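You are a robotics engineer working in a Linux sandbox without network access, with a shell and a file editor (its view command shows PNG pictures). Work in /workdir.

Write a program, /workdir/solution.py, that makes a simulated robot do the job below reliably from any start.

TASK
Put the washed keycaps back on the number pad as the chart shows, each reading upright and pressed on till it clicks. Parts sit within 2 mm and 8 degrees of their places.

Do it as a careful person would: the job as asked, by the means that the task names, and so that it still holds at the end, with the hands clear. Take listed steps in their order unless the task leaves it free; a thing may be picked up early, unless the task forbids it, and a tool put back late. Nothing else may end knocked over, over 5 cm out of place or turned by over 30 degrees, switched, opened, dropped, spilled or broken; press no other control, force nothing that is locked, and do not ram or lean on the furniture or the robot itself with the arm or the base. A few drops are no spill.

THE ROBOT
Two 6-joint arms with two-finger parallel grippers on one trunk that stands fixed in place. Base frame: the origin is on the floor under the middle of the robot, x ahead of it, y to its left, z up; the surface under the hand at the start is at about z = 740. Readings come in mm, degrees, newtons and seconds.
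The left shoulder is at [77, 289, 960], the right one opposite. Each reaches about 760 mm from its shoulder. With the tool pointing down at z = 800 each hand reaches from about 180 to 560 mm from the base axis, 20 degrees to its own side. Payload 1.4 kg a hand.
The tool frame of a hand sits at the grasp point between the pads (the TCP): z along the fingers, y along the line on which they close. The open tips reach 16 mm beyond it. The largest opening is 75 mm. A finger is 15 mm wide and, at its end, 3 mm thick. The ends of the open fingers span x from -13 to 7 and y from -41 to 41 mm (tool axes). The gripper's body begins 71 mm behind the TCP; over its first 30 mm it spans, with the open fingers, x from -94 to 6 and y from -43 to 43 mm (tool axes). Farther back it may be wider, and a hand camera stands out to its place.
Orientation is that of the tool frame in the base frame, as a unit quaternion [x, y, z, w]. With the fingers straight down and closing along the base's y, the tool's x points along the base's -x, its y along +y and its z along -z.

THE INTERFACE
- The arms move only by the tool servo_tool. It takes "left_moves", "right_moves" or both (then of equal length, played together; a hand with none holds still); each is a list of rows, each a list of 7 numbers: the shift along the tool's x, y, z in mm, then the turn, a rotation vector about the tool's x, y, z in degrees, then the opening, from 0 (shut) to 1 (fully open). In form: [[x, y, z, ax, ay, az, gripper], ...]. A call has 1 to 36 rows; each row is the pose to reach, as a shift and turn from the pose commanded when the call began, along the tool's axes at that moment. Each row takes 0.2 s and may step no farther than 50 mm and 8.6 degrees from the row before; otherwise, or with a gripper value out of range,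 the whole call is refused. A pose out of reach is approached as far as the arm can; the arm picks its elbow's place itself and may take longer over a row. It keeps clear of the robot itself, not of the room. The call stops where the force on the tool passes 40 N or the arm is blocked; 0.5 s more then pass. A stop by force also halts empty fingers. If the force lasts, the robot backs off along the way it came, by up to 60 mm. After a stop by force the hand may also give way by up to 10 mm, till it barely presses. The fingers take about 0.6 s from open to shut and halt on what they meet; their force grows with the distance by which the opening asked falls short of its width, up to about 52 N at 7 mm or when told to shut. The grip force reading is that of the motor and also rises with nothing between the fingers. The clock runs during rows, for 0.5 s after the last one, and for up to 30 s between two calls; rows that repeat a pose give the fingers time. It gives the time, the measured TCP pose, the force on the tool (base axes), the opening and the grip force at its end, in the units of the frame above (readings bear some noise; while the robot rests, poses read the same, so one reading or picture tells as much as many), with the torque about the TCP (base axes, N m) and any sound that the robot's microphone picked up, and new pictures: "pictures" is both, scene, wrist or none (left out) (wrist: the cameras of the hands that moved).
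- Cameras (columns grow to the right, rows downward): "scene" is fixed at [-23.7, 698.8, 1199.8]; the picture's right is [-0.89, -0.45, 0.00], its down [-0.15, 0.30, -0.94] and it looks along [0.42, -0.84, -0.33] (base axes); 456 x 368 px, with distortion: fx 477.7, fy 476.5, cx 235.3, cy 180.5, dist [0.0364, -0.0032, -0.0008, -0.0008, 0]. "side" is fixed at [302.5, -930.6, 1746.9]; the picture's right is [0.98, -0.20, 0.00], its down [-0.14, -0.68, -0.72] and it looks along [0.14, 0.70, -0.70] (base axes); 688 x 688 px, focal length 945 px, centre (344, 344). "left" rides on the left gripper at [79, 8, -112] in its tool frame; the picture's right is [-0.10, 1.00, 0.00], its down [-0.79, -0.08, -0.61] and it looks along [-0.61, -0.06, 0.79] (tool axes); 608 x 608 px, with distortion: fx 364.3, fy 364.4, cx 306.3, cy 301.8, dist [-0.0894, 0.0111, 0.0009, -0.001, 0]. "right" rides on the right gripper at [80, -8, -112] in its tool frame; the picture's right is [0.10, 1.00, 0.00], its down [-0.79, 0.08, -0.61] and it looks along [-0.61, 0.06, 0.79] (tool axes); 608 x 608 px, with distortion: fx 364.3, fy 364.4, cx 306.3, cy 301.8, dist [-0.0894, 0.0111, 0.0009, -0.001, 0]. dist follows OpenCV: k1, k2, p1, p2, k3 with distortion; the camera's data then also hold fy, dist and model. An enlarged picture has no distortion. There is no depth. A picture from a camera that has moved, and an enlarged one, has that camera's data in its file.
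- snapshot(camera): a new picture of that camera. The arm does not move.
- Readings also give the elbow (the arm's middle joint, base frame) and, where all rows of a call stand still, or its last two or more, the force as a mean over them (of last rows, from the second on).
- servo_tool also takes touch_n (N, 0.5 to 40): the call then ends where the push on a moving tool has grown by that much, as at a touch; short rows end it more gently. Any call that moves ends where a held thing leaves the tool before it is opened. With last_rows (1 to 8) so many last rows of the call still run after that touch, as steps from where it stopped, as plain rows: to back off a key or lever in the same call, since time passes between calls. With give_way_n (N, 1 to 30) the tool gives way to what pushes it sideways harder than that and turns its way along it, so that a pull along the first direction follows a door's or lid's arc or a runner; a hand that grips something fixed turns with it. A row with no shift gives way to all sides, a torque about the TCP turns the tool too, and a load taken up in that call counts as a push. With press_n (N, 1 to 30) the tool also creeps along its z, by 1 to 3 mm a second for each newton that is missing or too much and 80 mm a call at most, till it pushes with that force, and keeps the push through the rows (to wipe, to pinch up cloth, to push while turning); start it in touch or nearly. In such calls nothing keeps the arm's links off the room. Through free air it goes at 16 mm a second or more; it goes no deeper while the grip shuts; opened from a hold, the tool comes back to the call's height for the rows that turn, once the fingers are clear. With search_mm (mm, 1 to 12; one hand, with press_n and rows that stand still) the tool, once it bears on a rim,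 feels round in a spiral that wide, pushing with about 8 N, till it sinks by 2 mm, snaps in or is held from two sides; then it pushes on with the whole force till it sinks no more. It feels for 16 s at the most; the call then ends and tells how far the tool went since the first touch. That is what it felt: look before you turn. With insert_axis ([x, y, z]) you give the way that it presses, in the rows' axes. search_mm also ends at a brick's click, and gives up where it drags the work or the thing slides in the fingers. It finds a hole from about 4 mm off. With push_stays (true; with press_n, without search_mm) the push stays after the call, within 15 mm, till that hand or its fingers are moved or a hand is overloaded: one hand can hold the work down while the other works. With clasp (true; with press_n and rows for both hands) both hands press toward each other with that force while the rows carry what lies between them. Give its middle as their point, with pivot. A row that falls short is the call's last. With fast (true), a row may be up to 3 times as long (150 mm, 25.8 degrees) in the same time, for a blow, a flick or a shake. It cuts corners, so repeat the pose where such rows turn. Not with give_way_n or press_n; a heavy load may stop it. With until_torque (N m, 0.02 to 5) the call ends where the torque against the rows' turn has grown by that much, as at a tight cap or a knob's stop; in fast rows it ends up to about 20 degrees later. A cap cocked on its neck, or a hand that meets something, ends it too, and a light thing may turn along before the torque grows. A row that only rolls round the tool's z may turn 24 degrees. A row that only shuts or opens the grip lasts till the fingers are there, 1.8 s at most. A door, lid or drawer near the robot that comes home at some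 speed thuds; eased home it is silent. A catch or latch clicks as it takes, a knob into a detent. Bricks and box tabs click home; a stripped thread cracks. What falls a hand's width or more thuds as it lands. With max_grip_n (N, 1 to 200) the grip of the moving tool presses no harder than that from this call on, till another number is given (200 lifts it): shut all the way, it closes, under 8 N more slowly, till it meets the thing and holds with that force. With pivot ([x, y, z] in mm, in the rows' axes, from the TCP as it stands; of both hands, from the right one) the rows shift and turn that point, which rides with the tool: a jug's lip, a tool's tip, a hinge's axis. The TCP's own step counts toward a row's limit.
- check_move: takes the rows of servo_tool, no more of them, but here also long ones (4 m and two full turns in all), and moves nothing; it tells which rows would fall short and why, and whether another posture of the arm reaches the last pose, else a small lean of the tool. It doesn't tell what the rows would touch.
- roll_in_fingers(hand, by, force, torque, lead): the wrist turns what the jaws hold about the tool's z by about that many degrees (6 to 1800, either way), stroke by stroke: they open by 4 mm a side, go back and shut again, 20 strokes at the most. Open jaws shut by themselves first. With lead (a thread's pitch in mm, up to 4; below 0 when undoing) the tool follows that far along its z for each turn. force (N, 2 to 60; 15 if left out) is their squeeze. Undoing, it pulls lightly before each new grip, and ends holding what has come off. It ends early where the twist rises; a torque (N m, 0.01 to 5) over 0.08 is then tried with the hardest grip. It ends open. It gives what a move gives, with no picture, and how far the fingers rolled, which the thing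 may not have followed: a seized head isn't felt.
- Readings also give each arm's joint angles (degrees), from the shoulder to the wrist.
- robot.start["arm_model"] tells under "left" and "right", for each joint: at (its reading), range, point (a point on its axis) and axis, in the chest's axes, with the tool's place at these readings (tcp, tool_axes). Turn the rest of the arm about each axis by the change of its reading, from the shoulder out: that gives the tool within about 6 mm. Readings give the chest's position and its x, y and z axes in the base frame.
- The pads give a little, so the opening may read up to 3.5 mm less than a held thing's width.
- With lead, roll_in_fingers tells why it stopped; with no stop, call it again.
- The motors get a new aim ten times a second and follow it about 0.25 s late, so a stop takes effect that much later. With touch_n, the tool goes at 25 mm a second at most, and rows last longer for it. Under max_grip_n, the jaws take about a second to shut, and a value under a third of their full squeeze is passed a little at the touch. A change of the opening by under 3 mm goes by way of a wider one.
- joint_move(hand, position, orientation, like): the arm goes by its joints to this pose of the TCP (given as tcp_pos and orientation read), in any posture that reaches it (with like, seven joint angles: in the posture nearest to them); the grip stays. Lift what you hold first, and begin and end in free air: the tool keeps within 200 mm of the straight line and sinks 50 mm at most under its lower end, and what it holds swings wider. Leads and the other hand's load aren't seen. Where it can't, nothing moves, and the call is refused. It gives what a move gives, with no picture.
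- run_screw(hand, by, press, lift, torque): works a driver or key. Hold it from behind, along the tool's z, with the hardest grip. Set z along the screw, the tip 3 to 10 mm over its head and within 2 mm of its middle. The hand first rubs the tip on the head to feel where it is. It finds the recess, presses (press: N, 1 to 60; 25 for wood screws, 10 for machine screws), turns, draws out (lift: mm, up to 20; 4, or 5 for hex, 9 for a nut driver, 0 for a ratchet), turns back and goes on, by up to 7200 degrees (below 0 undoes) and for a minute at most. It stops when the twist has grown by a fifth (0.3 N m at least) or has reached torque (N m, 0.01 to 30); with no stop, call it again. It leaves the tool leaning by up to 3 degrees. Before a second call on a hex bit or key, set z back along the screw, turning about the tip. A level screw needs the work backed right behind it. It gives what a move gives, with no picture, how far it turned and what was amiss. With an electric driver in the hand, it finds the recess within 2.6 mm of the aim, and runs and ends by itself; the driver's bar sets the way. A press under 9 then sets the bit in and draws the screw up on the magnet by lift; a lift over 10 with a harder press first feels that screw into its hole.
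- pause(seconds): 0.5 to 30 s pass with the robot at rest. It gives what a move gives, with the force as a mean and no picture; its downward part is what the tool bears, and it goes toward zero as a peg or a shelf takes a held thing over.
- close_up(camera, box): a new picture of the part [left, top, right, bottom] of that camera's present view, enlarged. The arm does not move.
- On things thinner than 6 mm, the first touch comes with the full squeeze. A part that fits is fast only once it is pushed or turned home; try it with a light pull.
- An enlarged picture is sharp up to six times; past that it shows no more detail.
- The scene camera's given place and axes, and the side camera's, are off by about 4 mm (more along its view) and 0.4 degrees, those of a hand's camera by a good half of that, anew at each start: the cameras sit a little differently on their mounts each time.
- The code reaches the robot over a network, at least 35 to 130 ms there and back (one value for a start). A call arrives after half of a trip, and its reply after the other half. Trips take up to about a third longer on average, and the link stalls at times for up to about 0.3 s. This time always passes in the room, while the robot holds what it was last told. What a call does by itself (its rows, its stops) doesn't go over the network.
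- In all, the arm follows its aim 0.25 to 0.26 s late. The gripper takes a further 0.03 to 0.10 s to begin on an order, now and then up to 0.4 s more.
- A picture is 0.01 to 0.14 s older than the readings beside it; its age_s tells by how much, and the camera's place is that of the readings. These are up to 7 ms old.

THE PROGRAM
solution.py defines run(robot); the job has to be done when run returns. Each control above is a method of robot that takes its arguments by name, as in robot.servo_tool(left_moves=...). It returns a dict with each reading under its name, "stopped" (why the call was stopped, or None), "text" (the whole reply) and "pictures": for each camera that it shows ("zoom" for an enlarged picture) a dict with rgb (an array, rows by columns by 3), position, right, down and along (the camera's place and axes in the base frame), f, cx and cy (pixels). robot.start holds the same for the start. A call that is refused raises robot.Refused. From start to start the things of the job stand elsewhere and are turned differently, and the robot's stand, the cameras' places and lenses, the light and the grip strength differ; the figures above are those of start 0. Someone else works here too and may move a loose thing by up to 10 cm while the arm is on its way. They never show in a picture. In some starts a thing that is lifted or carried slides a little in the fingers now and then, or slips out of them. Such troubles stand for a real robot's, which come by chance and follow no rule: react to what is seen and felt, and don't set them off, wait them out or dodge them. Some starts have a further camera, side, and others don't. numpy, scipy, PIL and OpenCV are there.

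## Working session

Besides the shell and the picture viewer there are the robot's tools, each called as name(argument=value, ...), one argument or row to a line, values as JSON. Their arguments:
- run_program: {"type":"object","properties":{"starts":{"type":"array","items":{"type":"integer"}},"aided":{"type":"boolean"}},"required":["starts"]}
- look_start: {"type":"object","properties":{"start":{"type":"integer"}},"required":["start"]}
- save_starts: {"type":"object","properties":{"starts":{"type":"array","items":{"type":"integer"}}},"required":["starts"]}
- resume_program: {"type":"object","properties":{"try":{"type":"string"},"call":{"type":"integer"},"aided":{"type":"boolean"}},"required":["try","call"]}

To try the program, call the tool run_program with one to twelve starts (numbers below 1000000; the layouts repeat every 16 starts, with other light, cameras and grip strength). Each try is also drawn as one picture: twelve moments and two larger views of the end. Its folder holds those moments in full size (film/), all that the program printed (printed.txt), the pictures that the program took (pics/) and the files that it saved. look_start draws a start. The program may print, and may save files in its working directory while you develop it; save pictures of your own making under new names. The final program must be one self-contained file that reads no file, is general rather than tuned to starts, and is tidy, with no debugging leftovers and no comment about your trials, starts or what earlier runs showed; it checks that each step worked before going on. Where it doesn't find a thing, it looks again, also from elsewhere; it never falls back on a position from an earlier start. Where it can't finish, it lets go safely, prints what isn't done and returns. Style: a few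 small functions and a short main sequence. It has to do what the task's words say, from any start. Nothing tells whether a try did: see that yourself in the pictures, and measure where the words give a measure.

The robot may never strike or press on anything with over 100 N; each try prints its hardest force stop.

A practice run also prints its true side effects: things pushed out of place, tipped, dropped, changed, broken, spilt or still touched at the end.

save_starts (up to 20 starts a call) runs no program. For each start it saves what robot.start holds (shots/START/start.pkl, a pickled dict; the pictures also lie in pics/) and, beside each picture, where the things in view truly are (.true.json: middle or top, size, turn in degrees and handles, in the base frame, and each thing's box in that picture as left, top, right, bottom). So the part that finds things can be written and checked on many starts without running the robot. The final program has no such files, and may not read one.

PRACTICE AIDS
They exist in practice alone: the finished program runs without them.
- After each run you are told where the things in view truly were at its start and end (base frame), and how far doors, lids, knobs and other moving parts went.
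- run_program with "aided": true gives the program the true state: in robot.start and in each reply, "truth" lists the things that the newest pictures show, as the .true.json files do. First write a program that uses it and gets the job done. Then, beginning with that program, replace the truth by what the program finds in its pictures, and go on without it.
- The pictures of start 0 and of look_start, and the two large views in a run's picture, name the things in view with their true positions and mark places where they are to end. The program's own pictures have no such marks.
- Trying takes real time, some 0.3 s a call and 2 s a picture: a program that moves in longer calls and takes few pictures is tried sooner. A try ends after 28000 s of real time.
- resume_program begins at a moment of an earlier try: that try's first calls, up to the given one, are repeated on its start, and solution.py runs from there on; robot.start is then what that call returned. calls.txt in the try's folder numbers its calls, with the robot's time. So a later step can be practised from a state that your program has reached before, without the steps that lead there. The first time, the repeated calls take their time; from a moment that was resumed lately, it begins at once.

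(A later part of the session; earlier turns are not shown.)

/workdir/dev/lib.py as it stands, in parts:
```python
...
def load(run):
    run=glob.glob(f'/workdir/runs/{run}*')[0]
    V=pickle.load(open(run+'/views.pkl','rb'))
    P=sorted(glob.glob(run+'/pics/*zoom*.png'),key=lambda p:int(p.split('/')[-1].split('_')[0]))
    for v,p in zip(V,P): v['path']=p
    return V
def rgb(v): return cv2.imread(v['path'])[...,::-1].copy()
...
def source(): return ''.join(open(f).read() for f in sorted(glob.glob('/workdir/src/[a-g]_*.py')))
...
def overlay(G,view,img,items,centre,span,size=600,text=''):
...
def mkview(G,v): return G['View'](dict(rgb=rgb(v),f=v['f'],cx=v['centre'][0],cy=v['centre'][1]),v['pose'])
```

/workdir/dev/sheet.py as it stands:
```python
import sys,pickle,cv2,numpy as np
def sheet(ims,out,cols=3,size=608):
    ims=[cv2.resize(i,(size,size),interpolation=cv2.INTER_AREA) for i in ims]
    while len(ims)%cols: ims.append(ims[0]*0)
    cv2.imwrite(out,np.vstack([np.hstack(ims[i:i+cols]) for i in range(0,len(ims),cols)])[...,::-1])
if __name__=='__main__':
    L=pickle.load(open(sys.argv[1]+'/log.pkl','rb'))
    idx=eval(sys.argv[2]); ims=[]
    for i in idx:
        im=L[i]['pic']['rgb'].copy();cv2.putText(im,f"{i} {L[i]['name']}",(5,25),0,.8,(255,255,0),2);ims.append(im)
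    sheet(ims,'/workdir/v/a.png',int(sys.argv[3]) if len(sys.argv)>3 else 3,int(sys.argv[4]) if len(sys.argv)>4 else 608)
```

```bash
cd /workdir && cat src/f_plan.py src/g_act.py dev/dbg.py build.sh
```

```text
# ---------------------------------------------------------------- planning

Grasp = namedtuple("Grasp", "hand pose opening pitch flaw")
PITCHES = range(-30, 55, 5)


def grasps(bench, cap, axes, edge=0, most_lift=1):
    """The ways to pinch a cap with the very tips, closing along one of these axes."""
    for hand, axis in product(bench.hands, [axis for axis in axes if abs(axis[2]) < 0.55]):
        opening = np.ptp(cap.points @ axis) + 10
        outline = np.vstack([hand.outline(opening), hand.outline(opening - 8)])
        skew = np.degrees(np.arccos(min(1, abs(axis @ cap.pose[:3, :3]).max())))
        level = turn(z=np.degrees(np.arctan2(-axis[0], axis[1]))) @ turn(x=np.degrees(np.arcsin(axis[2])))
        for pitch in PITCHES:
            pose = (frame(cap.middle + (0, 0, 1.5 + abs(pitch) / 50)) @ level @ turn(y=180 - pitch)
                    @ shift(-(edge or np.clip(pitch / 8, -2.5, 2.5)), 0, 1 + skew / 25))
            lift = max(0, 0.6 - bench.clearance(apply(pose, outline)).min(), 0.1 - hand.above_base(pose, outline))
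            if lift < most_lift and bench.admits(hand, shift(z=lift) @ pose, outline):
                yield Grasp(hand, shift(z=lift) @ pose, opening, pitch, skew + 10 * lift + 6 * abs(edge))


def strain(hand, pose):
    """How awkward a pose is for the arm."""
    azimuth, _, elbow, _, _, roll = joints(hand.side, pose)
    return max(0, 55 - elbow) / 2 + max(0, abs(roll) - 90) / 5 + max(0, abs(azimuth) - 55) / 3


def plan_seating(bench, cap):
    """The best grasp with which a cap can go straight to its stem, or None."""
    cap = cap._replace(pose=frame(cap.pose[:3, 3], (0, 0, yaw(cap.pose))))
    carry = cap_on(bench.pad, cap.key, 10).pose @ inv(cap.pose)
    options = [grasp for grasp in grasps(bench, cap, [*cap.pose[:3, :2].T, *-cap.pose[:3, :2].T])
               if -20 <= grasp.pitch <= 30 and bench.admits(grasp.hand, carry @ grasp.pose, grasp.hand.outline(25))
               and all(grasp.hand.reaches(carry @ grasp.pose @ turn(x=roll), 1) for roll in (-3, 3))]
    return min(options, default=None, key=lambda g: abs(g.pitch - 3) + strain(g.hand, carry @ g.pose)
               + strain(g.hand, g.pose) / 2 + g.flaw + bench.chance.normal(0, min(bench.handled[cap.key], 4) * 2))


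def releases(bench, hand, opening):
    """The poses in which a hand can put a cap down on a free spot of the board."""
    room = cv2.distanceTransform(np.uint8(abs(bench.heights - BOARD_Z) < 1), cv2.DIST_L2, 5)
    spots = np.array(list(product(range(250, 460, 10), range(-300, 301, 10), [BOARD_Z + 6])))
    column, row = bench.cells(spots).T
    outline, poses = hand.outline(opening), []
    for x, y in ((310, 70), (370, 170)):
        spot = spots[np.argmax(np.minimum(room[row, column], 55) - norm(spots[:, :2] - (x, y * hand.side), axis=1) / 5)]
        poses += [frame(spot) @ pointing(heading, pitch) for heading, pitch in product(range(0, 360, 15), PITCHES)]
    return [pose for pose in poses if bench.admits(hand, pose, outline)]


def choose_release(bench, poses, held):
    """The release that leaves a held cap most nearly upright and turned like the pad, and its cost."""
    poses = np.array(poses)
    ends = inv(bench.pad) @ poses @ held.pose
    tilts, pitches = np.degrees(np.arccos(np.clip([ends[:, 2, 2], -poses[:, 2, 2]], -1, 1)))
    costs = np.maximum(tilts - 10, tilts / 2) + 0.3 * pitches - 15 * ends[:, 0, 0] * (tilts < 45)
    return costs.min(), poses[costs.argmin()]


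def plan_shifting(bench, cap):
    """The best grasp with which to put a cap down again in a handier place and attitude, or None."""
    axes = [*cap.pose[:3, :3].T, *-cap.pose[:3, :3].T] + [turn(z=z)[:3, 0] for z in range(0, 360, 15)]
    drops = {hand: releases(bench, hand, 35) for hand in bench.hands}
    options = [grasp for edge in (0, 5, -5) for grasp in grasps(bench, cap, axes, edge, 3)]
    return min((grasp for grasp in options if drops[grasp.hand]), default=None,
               key=lambda g: choose_release(bench, drops[g.hand], cap.moved(inv(g.pose)))[0] + g.flaw
               + 0.3 * abs(g.pitch) + strain(g.hand, g.pose) + bench.chance.normal(0, min(bench.handled[cap.key], 4) * 2))


# ---------------------------------------------------------------- handling

def before(view, cap, others):
    """The shapes of the other caps that may hide a part of this one."""
    eye = view.pose[:3, 3]
    return [other.points for other in others if norm(other.middle - eye) < norm(cap.middle - eye) + 1]


def pick(bench, cap, grasp):
    """Close in on a cap by sight and lift it. Gives the cap in the hand's frame, or None."""
    hand, seen = grasp.hand, cap
    hand.opening = grasp.opening + 12
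    if not bench.bring(hand, shift(z=22) @ grasp.pose):
        return None
    for height, leeway, gain in ((8, 8, 1), (0.5, 4, 0.9), (0, 3, 0.5), (0, 3, 0.5), (0, 3, 0.5)):
        view = hand.look(seen.middle, 50 + 20 * cap.long)
        covers = hand.fingers() + before(view, seen, bench.caps)
        seen = track_cap(view, seen, covers, leeway) or (seen if height == 0 else None)
        if seen is None or seen.key != cap.key or angle(inv(cap.pose) @ seen.pose) > 12:
            log('PICK: cap changed')
            return None
        goal = frame(seen.middle - cap.middle + (0, 0, height)) @ grasp.pose
        miss = (hand.pose - goal)[:3, 3]
        log('  err', miss + (0, 0, height))
        if norm(miss[:2]) < 1.8 and -1.2 < miss[2] < 0.7:
            break
        hand.opening = grasp.opening
        hand.glide(frame((1 - gain) * miss) @ goal)
    hand.grip(0)
    held = seen.moved(inv(hand.pose))
    hand.glide(shift(z=20) @ hand.pose, 8)
    log('  width', hand.width)
    return held.moved(shift(y=-held.middle[1])) if hand.width > 6 else None


def let_go(hand, gap):
    hand.grip(hand.width + gap)
    hand.glide(shift(z=22) @ hand.pose, 6)


def set_down(bench, hand, held):
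    """Put a held cap on a free spot of the board."""
    drops = releases(bench, hand, hand.width + 14) or [hand.pose]
    goal = choose_release(bench, drops, held)[1]
    goal = shift(z=1 - bench.clearance(np.vstack([held.moved(goal).points, apply(goal, hand.outline(30))])).min()) @ goal
    log('SET DOWN', goal[:3, 3], 'pitch', 180 - tilt(goal), 'cap tilt', tilt(goal @ held.pose))
    if hand.travel(shift(z=10) @ goal):
        hand.glide(goal)
    let_go(hand, 14)


def release_point(bench, held):
    """Where to let go, from the stem: down on it, unless seated caps would wedge both fingers."""
    hand = inv(held.pose)
    sides = {np.sign(way @ hand[:3, 1]) for way in (STEMS[key] - STEMS[held.key] for key in bench.seated)
             if 15 < abs(way @ hand[:3, 1]) < 30 and norm(np.cross(way, hand[:3, 1])) < 14}
    tips_clear = SEATED_Z + CAP_HEIGHT + 0.7 - hand[2, 3] + 5 * abs(hand[2, 0])
    return np.r_[-0.3 * sum(sides) * hand[:2, 1], tips_clear if len(sides) == 2 else RESTING_Z]


def insert(bench, hand, held, ink):
    """Lower a held cap on to its stem by sight. Tells if it got there without shifting in the fingers."""
    pad, hover = bench.pad, cap_on(bench.pad, held.key, 16).pose @ inv(held.pose)
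    if not (hand.reaches(hover, 0) and hand.travel(hover)):
        return False
    release, height = release_point(bench, held), 16
    for leeway in [6] + [3] * 13:
        cap = held.moved(hand.pose)
        view = hand.look(cap.middle, 95)
        pad = track_pad(view, frame((pad - bench.pad)[:3, 3]) @ bench.pad, bench.seated, hand.fingers() + [cap.points], leeway)
        if pad is None or has_slid(ink, view, cap):
            log('NO PAD' if pad is None else 'SLID')
            return False
        miss = apply(inv(pad), cap.pose[:3, 3]) - STEMS[held.key] - release * (1, 1, 0)
        log('  miss', miss, vector(inv(pad) @ cap.pose)[3:], hand.push, release)
        if height == release[2] and norm(miss[:2]) < 1.3 and miss[2] < max(2.5, height + 1.5):
            return True
        if hand.push > 6 and miss[2] > 4:
            log('BLOCKED')
            return False
        if miss[2] > 13 or miss[2] > 6 and norm(miss[:2]) > 1.6:
            height = 10
        else:
            height = release[2] if miss[2] < 6 and norm(miss[:2]) < 0.9 else 3
        kept = 0.4 * miss * (miss[2] < 13) * (1, 1, 0)
        hand.glide(cap_on(pad @ frame(kept + release * (1, 1, 0)), held.key, height).pose @ inv(held.pose), 2.5)
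    return False


def press(hand, cap):
    """Push on a cap with the shut fingertips till it clicks, stands firm or they begin to skid."""
    top = frame(apply(cap.pose, (0, 0, CAP_HEIGHT)) - apply(hand.pose, (np.clip(-30 * hand.pose[2, 0], -4, 4), 0, 0))) @ hand.pose
    hand.opening, snaps = 3, hand.sounds["snap"]
    hand.glide(shift(z=6) @ top)
    for pushed in range(10, 36, 5):
        hand.glide(shift(z=-10) @ top if pushed == 10 else shift(z=-5) @ hand.pose, 2.5)
        log('  press', pushed, (hand.pose - top)[:3, 3], hand.push)
        if hand.sounds["snap"] > snaps or hand.push > MOST_PRESS_N or norm((hand.pose - top)[:2, 3]) > 5:
            break
    hand.glide(shift(z=pushed + 15) @ hand.pose, 10)


def fasten(bench, key, hands=None):
    """Press a cap if it is seen to sit upright on its own stem. Tells if it sat there."""
    expected = cap_on(bench.pad, key).middle
    for swing in (0, 40, -40):
        if hand := bench.aim_at(expected, 35, swing, hands=hands):
            view = hand.look(expected, 95)
            if (pad := track_pad(view, bench.pad, bench.seated | {key}, hand.fingers(), 6)) is None:
                continue
            place = cap_on(pad, key, RESTING_Z)
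            cap = track_cap(view, place, hand.fingers() + before(view, place, [cap_on(pad, k) for k in bench.seated - {key}]), 2)
            if cap and cap.key == key and norm(cap.middle - place.middle) < 4 and angle(inv(place.pose) @ cap.pose) < 12:
                press(hand, place)
                return True
    return False


def seat(bench, key, snaps, hands=None):
    """Press a cap on; it counts as seated if more than so many clicks have been heard then."""
    if fasten(bench, key, hands) and bench.sounds["snap"] > snaps:
        bench.seated.add(key)
    log('SEATED' if key in bench.seated else 'NOT SEATED', key)
    bench.map_heights()


def mend(bench, near):
    """If a seated cap was heard to pop, press them again, the nearest first, till it has clicked."""
    target = bench.sounds["snap"] + bench.sounds.pop("pop", 0)
    for key in sorted(bench.seated, key=lambda key: norm(cap_on(bench.pad, key).middle - near)):
        if bench.sounds["snap"] < target and not fasten(bench, key):
            log('UNSEATED', key)
            bench.seated.remove(key)
            target -= 1
    bench.map_heights()


def carry(bench, cap, grasp, direct):
    """Take a cap to its stem or, failing that, to a free spot. Gives where it left the fingers."""
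    hand, snaps = grasp.hand, bench.sounds["snap"]
    if (held := pick(bench, cap, grasp)) is None:
        return cap.middle
    view = hand.look(apply(hand.pose, held.middle), 50 + 20 * cap.long)
    seen = track_cap(view, held.moved(hand.pose), hand.fingers(), 4)
    held = seen.moved(inv(hand.pose)) if seen else held
    log('  held', vector(held.pose)[:3])
    if seen and direct and insert(bench, hand, held, ink_on(view, seen.pose, seen.long)):
        let_go(hand, 4.5)
        seat(bench, cap.key, snaps, [hand])
        return cap_on(bench.pad, cap.key).middle
    if hand.width > 6:
        set_down(bench, hand, held)
    return hand.pose[:3, 3]


def handle(bench, cap):
    """Bring a cap a step nearer to being seated. Gives where it was last."""
    bench.forget(cap)
    bench.handled[cap.key] += 1
    offset = vector(inv(cap_on(bench.pad, cap.key).pose) @ cap.pose) if cap.key else None
    if cap.key and norm(offset[:3]) < 7 and norm(offset[3:]) < 12:
        seat(bench, cap.key, bench.sounds["snap"])
    if cap.key in bench.seated:
        return cap.middle
    direct = None if askew(cap) else plan_seating(bench, cap)
    grasp = direct or plan_shifting(bench, cap)
    log('HANDLE', cap.key, cap.middle, round(tilt(cap.pose)), 'direct' if direct else 'shift', grasp and (grasp.hand.name, np.round(grasp[2:]), joints(grasp.hand.side, grasp.pose).round()))
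    return carry(bench, cap, grasp, bool(direct)) if grasp else cap.middle


def askew(cap):
    """Whether a cap doesn't simply stand on the board or the bench."""
    return cap.key is None or tilt(cap.pose) > 10 or cap.middle[2] > BOARD_Z + 12


def next_cap(bench):
    """Caps that need righting come first; then row by row, so that a finger always has room."""
    def rank(cap):
        return bench.handled[cap.key] // 10, -1 if askew(cap) else "".join(CHART).rindex(cap.key)

    return min((cap for cap in bench.loose if bench.handled[cap.key] < 30), key=rank, default=None)


def finish(bench):
    """Open the hands, take them clear and say what is left to do."""
    for hand in bench.hands:
        hand.opening = FULL_OPENING
        hand.park()
    left = [key for key in STEMS if key not in bench.seated]
    print("Not pressed on: " + " ".join(left) if left else "All keycaps are pressed on.")


def run(robot):
    bench = Bench(robot)
    try:
        if any(locate_pad(bench) and calibrate(bench) for _ in range(2)):
            for _ in range(2):
                search_board(bench, bench.pad[:3, 3], 0, 900)
            for _ in range(3):
                search(bench, bench.pad[:3, 3], 0)
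                while cap := next_cap(bench):
                    lost = bench.missing
                    near = handle(bench, cap)
                    search(bench, near, lost)
                    mend(bench, near)
    except robot.Refused as refusal:
        print("A move was refused:", refusal)
    finish(bench)


import pickle
np.set_printoptions(precision=2, suppress=True, linewidth=200, legacy='1.25')
VIEWS = []; MOVES = []
CALLS = [0, 0]
BENCH = []
import time
T0 = time.time()
def log(*a):
    if a[0] != '  pad guess':
        with open('log.txt', 'a') as f: print(f'[{len(VIEWS)-1}/{CALLS[0]}]', *a, file=f)
_init = Bench.__init__
def init(self, robot): _init(self, robot); BENCH.append(self)
Bench.__init__ = init
_look = Hand.look
def look(self, point, span):
    v = _look(self, point, span); CALLS[0] += 1; b = BENCH[0]
    VIEWS.append(dict(pose=v.pose.copy(), hand=self.pose, name=self.name, point=np.array(point), span=span, width=self.width, f=v.f, centre=v.centre, fingers=self.fingers(), reading=self.reading, pad=b.pad, seated=list(b.seated), loose=[tuple(c) for c in b.loose], call=CALLS[0], cal=[(h.offsets, h.eye.copy()) for h in b.hands]))
    return v
Hand.look = look
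_tc = track_cap
def track_cap(view, cap, covers, leeway):
    r = _tc(view, cap, covers, leeway); VIEWS[-1]['cap'] = (tuple(cap), leeway, r and tuple(r)); return r
_tp = track_pad
def track_pad(view, guess, seated, covers, leeway):
    r = _tp(view, guess, seated, covers, leeway); VIEWS[-1]['track'] = (guess, covers, leeway, r); return r
_servo = Hand.servo
def servo(self, poses, **o):
    before, t0 = self.reading, self.reply['time']
    _servo(self, poses, **o); CALLS[0] += 1
    MOVES.append(dict(side=self.side, before=before, goal=self.offset(poses[-1], -self.offsets), after=self.reading, n=len(poses), call=CALLS[0], time=self.reply['time'], push=self.push, view=len(VIEWS), q=self.reply[self.name + '_joint angles'], width=self.width, opening=self.opening))
    extra = [l for l in self.reply['text'].split('\n') if not l.startswith(('left_', 'right_', 'time', 'chest')) and 'joints allow' not in l]
    if extra: log('   reply:', extra, self.reply.get('heard'))
Hand.servo = servo
_run = run
def run(robot):
    try: _run(robot)
    finally: pickle.dump(VIEWS, open('views.pkl', 'wb')); pickle.dump(MOVES, open('moves.pkl', 'wb'))
#!/bin/bash
cd /workdir
if [ "$1" = final ]; then cat src/[a-g]_*.py | grep -v '^ *log(' > solution.py; else cat src/[a-g]_*.py dev/dbg.py $1 > solution.py; fi
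python -c "import solution" && wc -l solution.py
```

```bash
cd /workdir && grep -n -B6 'NO PAD' runs/012_start7/log.txt | head -60; cat dev/lib.py; diff <(sed -n '/def pad_edges/,/def find_pad/p' src/c_vis.py) <(sed -n '/def pad_edges/,/def find_pad/p' src_011/c_vis.py); sed -n '/def insert/,/def press/p' src_011/g_act.py
```

```text
538-[273/662]   width 15.8
539-[274/663]   cap 8 1.2 [0.1  0.06 0.19] [-0.19 -0.35  0.25]
540-[274/663]   held [3.63 0.01 5.58]
541-[275/665]   pad 234 0.55 [475.24 -90.41 774.38   1.04   3.06 -86.21]
542-[275/665]   miss [ 2.51  0.59 16.51] [ 1.15 -2.24 -2.7 ] 0.3 [ 0.3  -0.   -2.65]
543-[276/667]   pad 211 0.29 [475.56 -90.74 775.18  -0.49   1.91 -87.14]
544:[276/667] NO PAD
--
557-[282/684]   width 15.6
558-[283/685]   cap 8 1.18 [-0.2   0.01 -0.  ] [-0.18  0.3  -0.55]
559-[283/685]   held [3.31 0.02 6.06]
560-[284/687]   pad 228 0.74 [474.7  -91.29 775.69   1.13   3.72 -86.01]
561-[284/687]   miss [ 1.84  2.52 15.15] [ 1.89 -3.15 -3.31] 0.6 [ 0.3   0.   -2.65]
562-[285/689]   pad 213 0.24 [474.47 -90.58 775.05   1.09   1.12 -87.68]
563:[285/689] NO PAD
--
574-[290/704]   width 15.6
575-[291/705]   cap 8 1.19 [0.42 0.04 0.14] [-0.06  0.33  0.74]
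576-[291/705]   held [4.39 0.08 5.82]
577-[292/707]   pad 250 0.75 [474.59 -90.91 775.6    1.16   3.64 -85.99]
578-[292/707]   miss [ 4.29  0.72 15.04] [ 1.82 -3.28 -3.58] 0.1 [ 0.3  -0.   -2.65]
579-[293/709]   pad 207 0.25 [474.9  -90.59 775.16   0.33   0.81 -87.61]
580:[293/709] NO PAD
--
593-[299/726]   width 15.8
594-[300/727]   cap 8 1.16 [0.61 0.06 0.71] [-0.07 -0.11  0.17]
595-[300/727]   held [2.91 0.03 5.4 ]
596-[301/729]   pad 226 0.51 [475.15 -90.66 774.35   0.74   3.15 -86.2 ]
597-[301/729]   miss [ 2.31  1.79 16.48] [ 2.03 -2.26 -2.85] 0.5 [ 0.3  -0.   -2.65]
598-[302/731]   pad 206 0.29 [476.02 -90.34 774.27  -0.21   2.1  -87.59]
599:[302/731] NO PAD
--
610-[308/746]   cap 8 1.2 [ 0.86 -0.96  0.04] [ 0.03 -0.   -0.13]
611-[308/746]   err [-1.48 -0.06 -0.34]
612-[308/748]   width 15.8
613-[309/749]   cap 8 1.16 [-0.05  0.78  0.24] [ 0.12 -0.08  0.33]
614-[309/749]   held [4.91 0.04 5.49]
615-[310/751]   pad 194 0.22 [472.41 -90.44 775.57   0.98   0.73 -87.4 ]
616:[310/751] NO PAD
--
629-[317/768]   cap 8 1.19 [-0.25  0.39  0.32] [0.03 0.1  0.01]
630-[317/768]   err [-0.02 -0.4   0.05]
631-[317/770]   width 15.8
632-[318/771]   cap 8 1.16 [-0.02  0.51  0.54] [ 0.07 -0.04 -0.01]
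633-[318/771]   held [ 4.53 -0.01  5.18]
634-[319/773]   pad 206 0.22 [472.22 -90.08 774.85  -0.11  -0.38 -87.85]
635:[319/773] NO PAD
--
648-[326/790]   cap 8 1.2 [-0.23  0.19  0.05] [ 0.03 -0.03  0.1 ]
649-[326/790]   err [-0.22  0.4   0.72]
650-[326/793]   width 15.6
651-[327/794]   cap 8 1.19 [0.31 0.   0.06] [ 0.21  0.01 -0.3 ]
652-[327/794]   held [5.29 0.   5.73]
653-[328/796]   pad 248 0.24 [476.17 -89.62 773.36   1.28   0.73 -88.59]
654:[328/796] NO PAD
--
669-[335/815]   width 15.6
670-[336/816]   cap 9 1.22 [0.   0.11 0.36] [-0.19 -0.05 -0.05]
671-[336/816]   held [5.84 0.03 5.81]
672-[337/818]   pad 209 0.7 [475.37 -91.41 775.87   1.17   3.58 -86.16]
import sys,pickle,glob,cv2,numpy as np
sys.path.insert(0,'/workdir/dev')
from sheet import sheet
np.set_printoptions(precision=2, suppress=True, linewidth=200, legacy='1.25')
def log(*a): print(*a)
def load(run):
    run=glob.glob(f'/workdir/runs/{run}*')[0]
    V=pickle.load(open(run+'/views.pkl','rb'))
    P=sorted(glob.glob(run+'/pics/*zoom*.png'),key=lambda p:int(p.split('/')[-1].split('_')[0]))
    for v,p in zip(V,P): v['path']=p
    return V
def rgb(v): return cv2.imread(v['path'])[...,::-1].copy()
def show(V,idx,cols=4,size=400):
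    ims=[]
    for i in idx:
        im=rgb(V[i]);cv2.putText(im,str(i),(5,35),0,1.2,(255,255,0),2);ims.append(im)
    sheet(ims,'/workdir/v/a.png',cols,size)
def source(): return ''.join(open(f).read() for f in sorted(glob.glob('/workdir/src/[a-g]_*.py')))
NAMES=dict(zip('seven eight nine minus four five six plus one two three enter zero percent point'.split(),'789-456+123=0%.'))
def truth(start):
    import json
    T={}
    for f in glob.glob(f'/workdir/shots/{start}/pics/*.true.json'):
        for t in json.load(open(f))['things']: T[t['name']]=t
    return T
def overlay(G,view,img,items,centre,span,size=600,text=''):
    s=view.scale(centre); c=view.project(np.array(centre)); k=size/(span*s)
    M=np.array([[k,0,size/2-k*c[0]],[0,k,size/2-k*c[1]]])
    im=cv2.warpAffine(img,M,(size,size),flags=cv2.INTER_CUBIC); im=np.uint8(255*(im/255.)**0.6)
    for edges,col in items:
        for p in view.project(edges.mean(1)) if len(edges) else []:
            cv2.circle(im,tuple(np.int32((p*k+M[:,2])*16).tolist()),16,col,-1,cv2.LINE_AA,4)
    cv2.putText(im,text,(4,18),0,0.55,(255,255,0),1,cv2.LINE_AA)
    return im
def mkview(G,v): return G['View'](dict(rgb=rgb(v),f=v['f'],cx=v['centre'][0],cy=v['centre'][1]),v['pose'])
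def insert(bench, hand, held):
    """Lower a held cap on to its stem by sight and let go. Gives the pad's pose as seen there, or None."""
    pad, goal = bench.pad, cap_on(bench.pad, held.key, 17).pose @ inv(held.pose)
    if not (hand.reaches(goal, 1) and hand.travel(goal)):
        return None
    for height, leeway, gain in ((9, 6, 1), (3.5, 3, 0.7), (1.5, 3, 0.6), (1, 3, 0.5), (0.5, 3, 0.5), (-9, 3, 0.5)):
        cap = held.moved(hand.pose)
        view = hand.look(cap.middle, 95)
        seen = track_cap(view, cap, hand.fingers(), 4) if height > 3 else cap
        if seen and norm(view.project(seen.points) - view.project(cap.points), axis=1).max() > 0.7 * view.scale(cap.middle):
            log('SLID')
            cap, held = seen, seen.moved(inv(hand.pose))
        pad = track_pad(view, frame((pad - bench.pad)[:3, 3]) @ bench.pad, bench.seated, hand.fingers() + [cap.points], leeway)
        if pad is None or hand.width < 6:
            return None
        miss, lowest = apply(inv(pad), cap.pose[:3, 3]) - STEMS[held.key], release_height(bench, held)
        log('  miss', miss, vector(inv(pad) @ cap.pose)[3:], hand.push, round(lowest, 1))
        if hand.push > 4 and miss[2] < 5:
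            break
        last = height < 0 or miss[2] < 5 and norm(miss[:2]) < 0.8
        goal = cap_on(pad @ frame((*(1 - gain) * miss[:2], 0)), held.key, lowest if last else max(height, lowest))
        hand.glide(goal.pose @ inv(held.pose), 2.5)
        if last:
            break
    log('  end', apply(inv(pad), (hand.pose @ held.pose)[:3, 3]) - STEMS[held.key], hand.push)
    let_go(hand, 4.5)
    return pad


def press(hand, cap):
```

```bash
cd /workdir && grep -n 'CAL' -A12 runs/012_start7/log.txt | head -30; grep -n 'HANDLE\|SEATED\|NO PAD\|SLID\|BLOCKED' runs/012_start7/log.txt | head -40; sed -n 490,545p runs/012_start7/log.txt
cat > dev/u1.py <<'E'
from lib import *
G={'log':log}; exec(source(),G)
V=load(sys.argv[1]); ims=[]
for i in map(int,sys.argv[2:]):
    v=V[i]; view=mkview(G,v); guess,covers,leeway,r=v['track']
    seated=set(v['seated'])
    g2=G['slide'](view,guess,G['pad_edges'](view,guess,seated,covers),leeway)
    e=G['pad_edges'](view,g2,seated,covers)
    pose,score=G['fit_edges'](view,g2,lambda _:e,(6,4,3,2,2))
    print(i,G['vector'](guess),G['vector'](g2),G['vector'](pose),score)
    ims.append(overlay(G,view,rgb(v),[(G['apply'](g2,e),(255,255,0)),(G['apply'](pose,e),(0,255,0))],v['point'],100,800,str(i)))
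sheet(ims,'/workdir/v/a.png',2,800)
E
cd dev && python u1.py 012_start7 275 276 310 328
```

```text
18:[16/36] CAL [475.61 -93.01 -89.22   0.75   0.42   0.31   1.41   0.73   2.86   0.87  -0.26   0.27  -1.04   0.49  -2.89] 
19- [[-0.24  0.41 -0.92 -0.63  0.05 -0.08]
20- [ 0.06 -0.06 -1.08  0.02 -0.16  0.16]
21- [ 0.88 -0.97  0.34  0.37 -0.44  0.07]
22- [ 0.13 -0.57  1.42 -0.59 -0.22 -0.42]
23- [-0.86  1.22  0.27 -0.01 -0.12  0.23]
24- [ 0.37  0.11 -0.16  0.   -0.58 -0.17]
25- [ 0.97 -0.11  0.13 -0.28 -0.76  0.03]
26- [ 0.12  0.67 -0.32 -0.19  1.16 -0.02]
27- [-0.36 -0.15 -0.03  0.09  1.86 -0.28]
28- [-1.12 -0.46  0.21  0.68 -0.73  0.49]]
29-[17/38] SEARCH [485.61 -92.87 751.  ] 10 335
30-[18/39] find [512.62  85.86 753.  ] ('-', array([512.78,  85.86, 753.66]), 0) 1.34
57:[44/75] HANDLE None [ 641.81 -135.44  751.74] 44 shift ('right', array([28., 35.,  0.]), array([ 19.,  69.,  35.,  45., -18.,  29.]))
70:[50/92] HANDLE None [ 663.5  -183.9   747.23] 180 shift ('right', array([28., 50.,  0.]), array([12., 59., 67.,  4., -4.,  3.]))
86:[58/113] HANDLE None [ 319.06 -131.36  755.24] 98 shift ('left', array([ 28., -30.,   0.]), array([-73.,  52.,  76.,  40.,  28., 114.]))
100:[65/132] HANDLE 7 [ 474.6  -170.55  752.77] 0 direct ('right', array([28., 10.,  0.]), array([ 16.,  47.,  72.,  58., -10.,  73.]))
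138:[80/174] NOT SEATED 7
150:[84/190] NOT SEATED 7
151:[84/190] HANDLE 7 [503.83 -63.48 774.39] 0 shift ('right', array([28., 10.,  0.]), array([27., 63., 37., 71., -5., 26.]))
158:[89/200] HANDLE None [516.84 -66.55 768.67] 58 shift ('right', array([28., 25.,  0.]), array([ 32.,  59.,  49.,  58., -23.,  33.]))
166:[95/212] HANDLE None [520.62 -64.85 763.14] 55 shift ('right', array([32., 25., 15.]), array([ 29.,  52.,  62.,  43., -12.,  27.]))
183:[110/242] HANDLE None [519.82 -64.99 763.06] 55 shift ('right', array([28., 15., 14.]), array([24., 58., 51., 54.,  5., 18.]))
211:[136/296] HANDLE 7 [465.65 -96.91 774.45] 36 shift ('right', array([ 28., -10.,   1.]), array([ 36.,  59.,  50.,  73., -15., -37.]))
228:[144/316] HANDLE 7 [ 321.06 -129.31  753.15] 0 direct ('right', array([28., 10.,  0.]), array([ 35.,  26., 110.,  38.,   8., -54.]))
257:[154/347] SEATED 7
258:[154/347] HANDLE 8 [388.64 -30.13 752.93] 0 direct ('right', array([28., -5.,  0.]), array([36., 59., 51., 74.,  2., 25.]))
286:[164/375] SEATED 8
295:[166/386] HANDLE 9 [560.2  -29.46 754.22] 0 direct ('right', array([28., 30.,  0.]), array([ 25.,  65.,  39.,  53.,  21., -41.]))
310:[174/403] HANDLE 7 [537.77 -15.66 758.31] 99 shift ('right', array([29., 40., 25.]), array([ 23.,  63.,  44.,  54.,  36., -61.]))
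325:[181/421] HANDLE 7 [ 382.43 -230.66  752.59] 0 direct ('right', array([28., 20.,  0.]), array([ 13.,  23., 116.,  21.,  -5.,  15.]))
366:[197/464] NOT SEATED 7
377:[202/478] HANDLE 7 [483.93 -48.41 770.18] 99 shift ('right', array([ 28., -30.,   0.]), array([ 16.,  54.,  69.,  52.,  29., 102.]))
383:[206/484] HANDLE 8 [ 563.75 -115.43  756.89] 99 shift ('right', array([28., 40., 25.]), array([ 26.,  51.,  71.,  28., -27.,  38.]))
396:[212/500] HANDLE 7 [479.65 -23.25 754.87] 0 direct ('right', array([28., 10.,  0.]), array([ 32.,  64.,  39.,  77., -10.,  94.]))
427:[224/534] NOT SEATED 7
432:[228/542] HANDLE None [495.43 -74.03 773.97] 149 shift ('right', array([28., 45.,  0.]), array([ 17.,  45.,  78.,  39.,  43., -77.]))
448:[236/562] HANDLE None [385.86 -15.26 758.25] 99 shift ('right', array([28., 40.,  0.]), array([ 30.,  46.,  78.,  55.,  40., -89.]))
454:[240/569] HANDLE None [385.83 -15.77 758.2 ] 99 shift ('right', array([ 28., -30.,   0.]), array([24., 51., 77., 54., 30., 84.]))
469:[247/587] HANDLE 7 [ 381.51 -162.75  753.1 ] 0 direct ('right', array([28., 15.,  0.]), array([ 23.,  29., 105.,  32.,   6., -22.]))
496:[257/616] SEATED 7
497:[257/616] HANDLE 8 [ 380.91 -230.17  753.09] 0 direct ('right', array([28., -5.,  0.]), array([  2.,  29., 108.,  43.,   5.,  92.]))
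515:[265/633] SLID
527:[268/650] HANDLE 8 [ 381.04 -230.96  752.48] 1 direct ('right', array([28., 15.,  0.]), array([ 12.,  26., 111.,  28.,  -3.,  11.]))
544:[276/667] NO PAD
548:[278/674] HANDLE 8 [378.42 -10.92 755.2 ] 0 direct ('right', array([28., 15.,  0.]), array([ 42.,  43.,  79.,  46., -10.,  42.]))
563:[285/689] NO PAD
567:[287/696] HANDLE 8 [378.22 -10.47 755.11] 0 direct ('right', array([28., 15.,  0.]), array([ 43.,  43.,  79.,  46., -10.,  42.]))
580:[293/709] NO PAD
584:[295/716] HANDLE 8 [379.17 -11.55 755.35] 0 direct ('right', array([28., 15.,  0.]), array([ 42.,  43.,  79.,  46., -10.,  41.]))
599:[302/731] NO PAD
603:[304/738] HANDLE 8 [380.2  -10.93 755.04] 0 direct ('right', array([28., 20.,  0.]), array([ 40.,  41.,  83.,  42.,  15., -48.]))
616:[310/751] NO PAD
[257/610]   cap 7 1.24 [-0.38 -0.12  0.33] [-0.17 -0.02 -0.4 ]
[257/612]   press 10 [ 1.97  0.9  -5.16] 5.1
[257/613]   press 15 [ 2.31  1.55 -8.12] 8.1
[257/614]   press 20 [  2.31   1.75 -10.32] 11.8
[257/615]    reply: ['heard: snap'] snap
[257/615]   press 25 [  2.33   1.01 -11.92] 16.4
[257/616] SEATED 7
[257/616] HANDLE 8 [ 380.91 -230.17  753.09] 0 direct ('right', array([28., -5.,  0.]), array([  2.,  29., 108.,  43.,   5.,  92.]))
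[257/617]    reply: ['heard: pop'] pop
[258/618]   cap 8 1.24 [-0.66 -1.18 -1.  ] [-0.44  0.37 -0.2 ]
[258/618]   err [ 3.02  1.01 25.44]
[259/620]   cap 8 1.2 [ 0.47 -0.24 -0.13] [-0.17 -0.05 -0.13]
[259/620]   err [0.2  0.56 7.92]
[260/622]   cap 8 1.13 [-0.42  0.16 -0.01] [-0.    0.05  0.  ]
[260/622]   err [0.05 0.41 1.55]
[261/624]   cap 8 1.14 [0.04 1.08 0.28] [0.11 0.04 0.21]
[261/624]   err [ 0.24 -0.65  0.76]
[262/626]   cap 8 1.14 [-0.02 -0.12 -0.26] [-0.04  0.01  0.01]
[262/626]   err [ 0.26 -0.63  0.22]
[262/628]   width 15.8
[263/629]   cap 8 1.24 [0.04 0.09 0.28] [-0.22 -0.17 -0.04]
[263/629]   held [-0.4  -0.06  5.38]
[264/631]   pad 223 0.78 [475.17 -94.03 773.53   1.99   2.81 -88.26]
[264/631]   miss [-1.76  1.25 16.13] [ 0.58 -3.17 -0.63] 0.5 [ 0.   -0.   -2.65]
[265/633]   pad 221 0.61 [475.25 -93.62 775.12   0.84   2.47 -88.37]
[265/633] SLID
[265/633] SET DOWN [ 380.   -230.    754.56] pitch 5.0 cap tilt 1.0144033776371986
[266/639] SEARCH [ 367.67 -244.49  751.  ] 9 341
[267/640] find [ 379.69 -231.37  753.  ] ('8', array([ 381.04, -230.96,  752.48]), 1) 1.45
[268/642]   pad 214 0.84 [475.23 -91.18 773.81   2.55   2.29 -88.14]
[268/642]   cap 7 1.23 [-0.22 -0.14 -1.13] [-0.34 -0.11 -1.67]
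[268/644]   press 10 [ 3.66  0.71 -8.23] 1.8
[268/645]   press 15 [ 3.79  0.9  -9.32] 8.9
[268/646]   press 20 [  3.79   0.63 -11.21] 10.3
[268/647]   press 25 [  4.32   1.04 -15.49] 11.4
[268/648]   press 30 [  4.23   1.68 -19.07] 13.9
[268/649]   press 35 [  3.83   1.78 -20.27] 21.8
[268/650] HANDLE 8 [ 381.04 -230.96  752.48] 1 direct ('right', array([28., 15.,  0.]), array([ 12.,  26., 111.,  28.,  -3.,  11.]))
[269/652]   cap 8 1.28 [ 0.69 -0.08  0.22] [ 0.05  0.05 -0.2 ]
[269/652]   err [ 0.06 -0.91 22.88]
[270/654]   cap 8 1.28 [-0.12  0.48  0.07] [-0.07  0.08  0.02]
[270/654]   err [-0.11 -0.58  7.82]
[271/656]   cap 8 1.27 [-0.24  1.01 -0.18] [-0.04 -0.01  0.15]
[271/656]   err [ 0.26 -1.06  1.54]
[272/658]   cap 8 1.27 [ 0.07 -0.01  0.02] [ 0.01  0.1  -0.02]
[272/658]   err [ 0.3  -1.03  1.02]
[273/660]   cap 8 1.26 [-0.08 -0.25  0.02] [-0.02 -0.05 -0.08]
[273/660]   err [ 0.07 -0.38  0.1 ]
[273/662]   width 15.8
[274/663]   cap 8 1.2 [0.1  0.06 0.19] [-0.19 -0.35  0.25]
[274/663]   held [3.63 0.01 5.58]
[275/665]   pad 234 0.55 [475.24 -90.41 774.38   1.04   3.06 -86.21]
[275/665]   miss [ 2.51  0.59 16.51] [ 1.15 -2.24 -2.7 ] 0.3 [ 0.3  -0.   -2.65]
[276/667]   pad 211 0.29 [475.56 -90.74 775.18  -0.49   1.91 -87.14]
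[276/667] NO PAD
[276/667] SET DOWN [380.   -10.   755.51] pitch 15.0 cap tilt 0.8169669346676905
275 [475.61 -93.01 771.     0.     0.   -89.22] [476.49 -89.31 771.59   0.     0.   -89.22] [475.24 -90.41 774.38   1.04   3.06 -86.21] 0.5542633017060308
276 [475.24 -90.41 774.38   0.     0.   -89.22] [475.44 -90.08 774.53   0.     0.   -89.22] [475.56 -90.74 775.18  -0.49   1.91 -87.14] 0.28671010825062765
310 [475.61 -93.01 771.     0.     0.   -89.22] [472.87 -89.52 775.08   0.     0.   -89.22] [472.41 -90.44 775.57   0.98   0.73 -87.4 ] 0.22197580216737509
328 [475.61 -93.01 771.     0.     0.   -89.22] [476.98 -89.2  772.23   0.     0.   -89.22] [476.17 -89.62 773.36   1.28   0.73 -88.59] 0.2390328982885659
```

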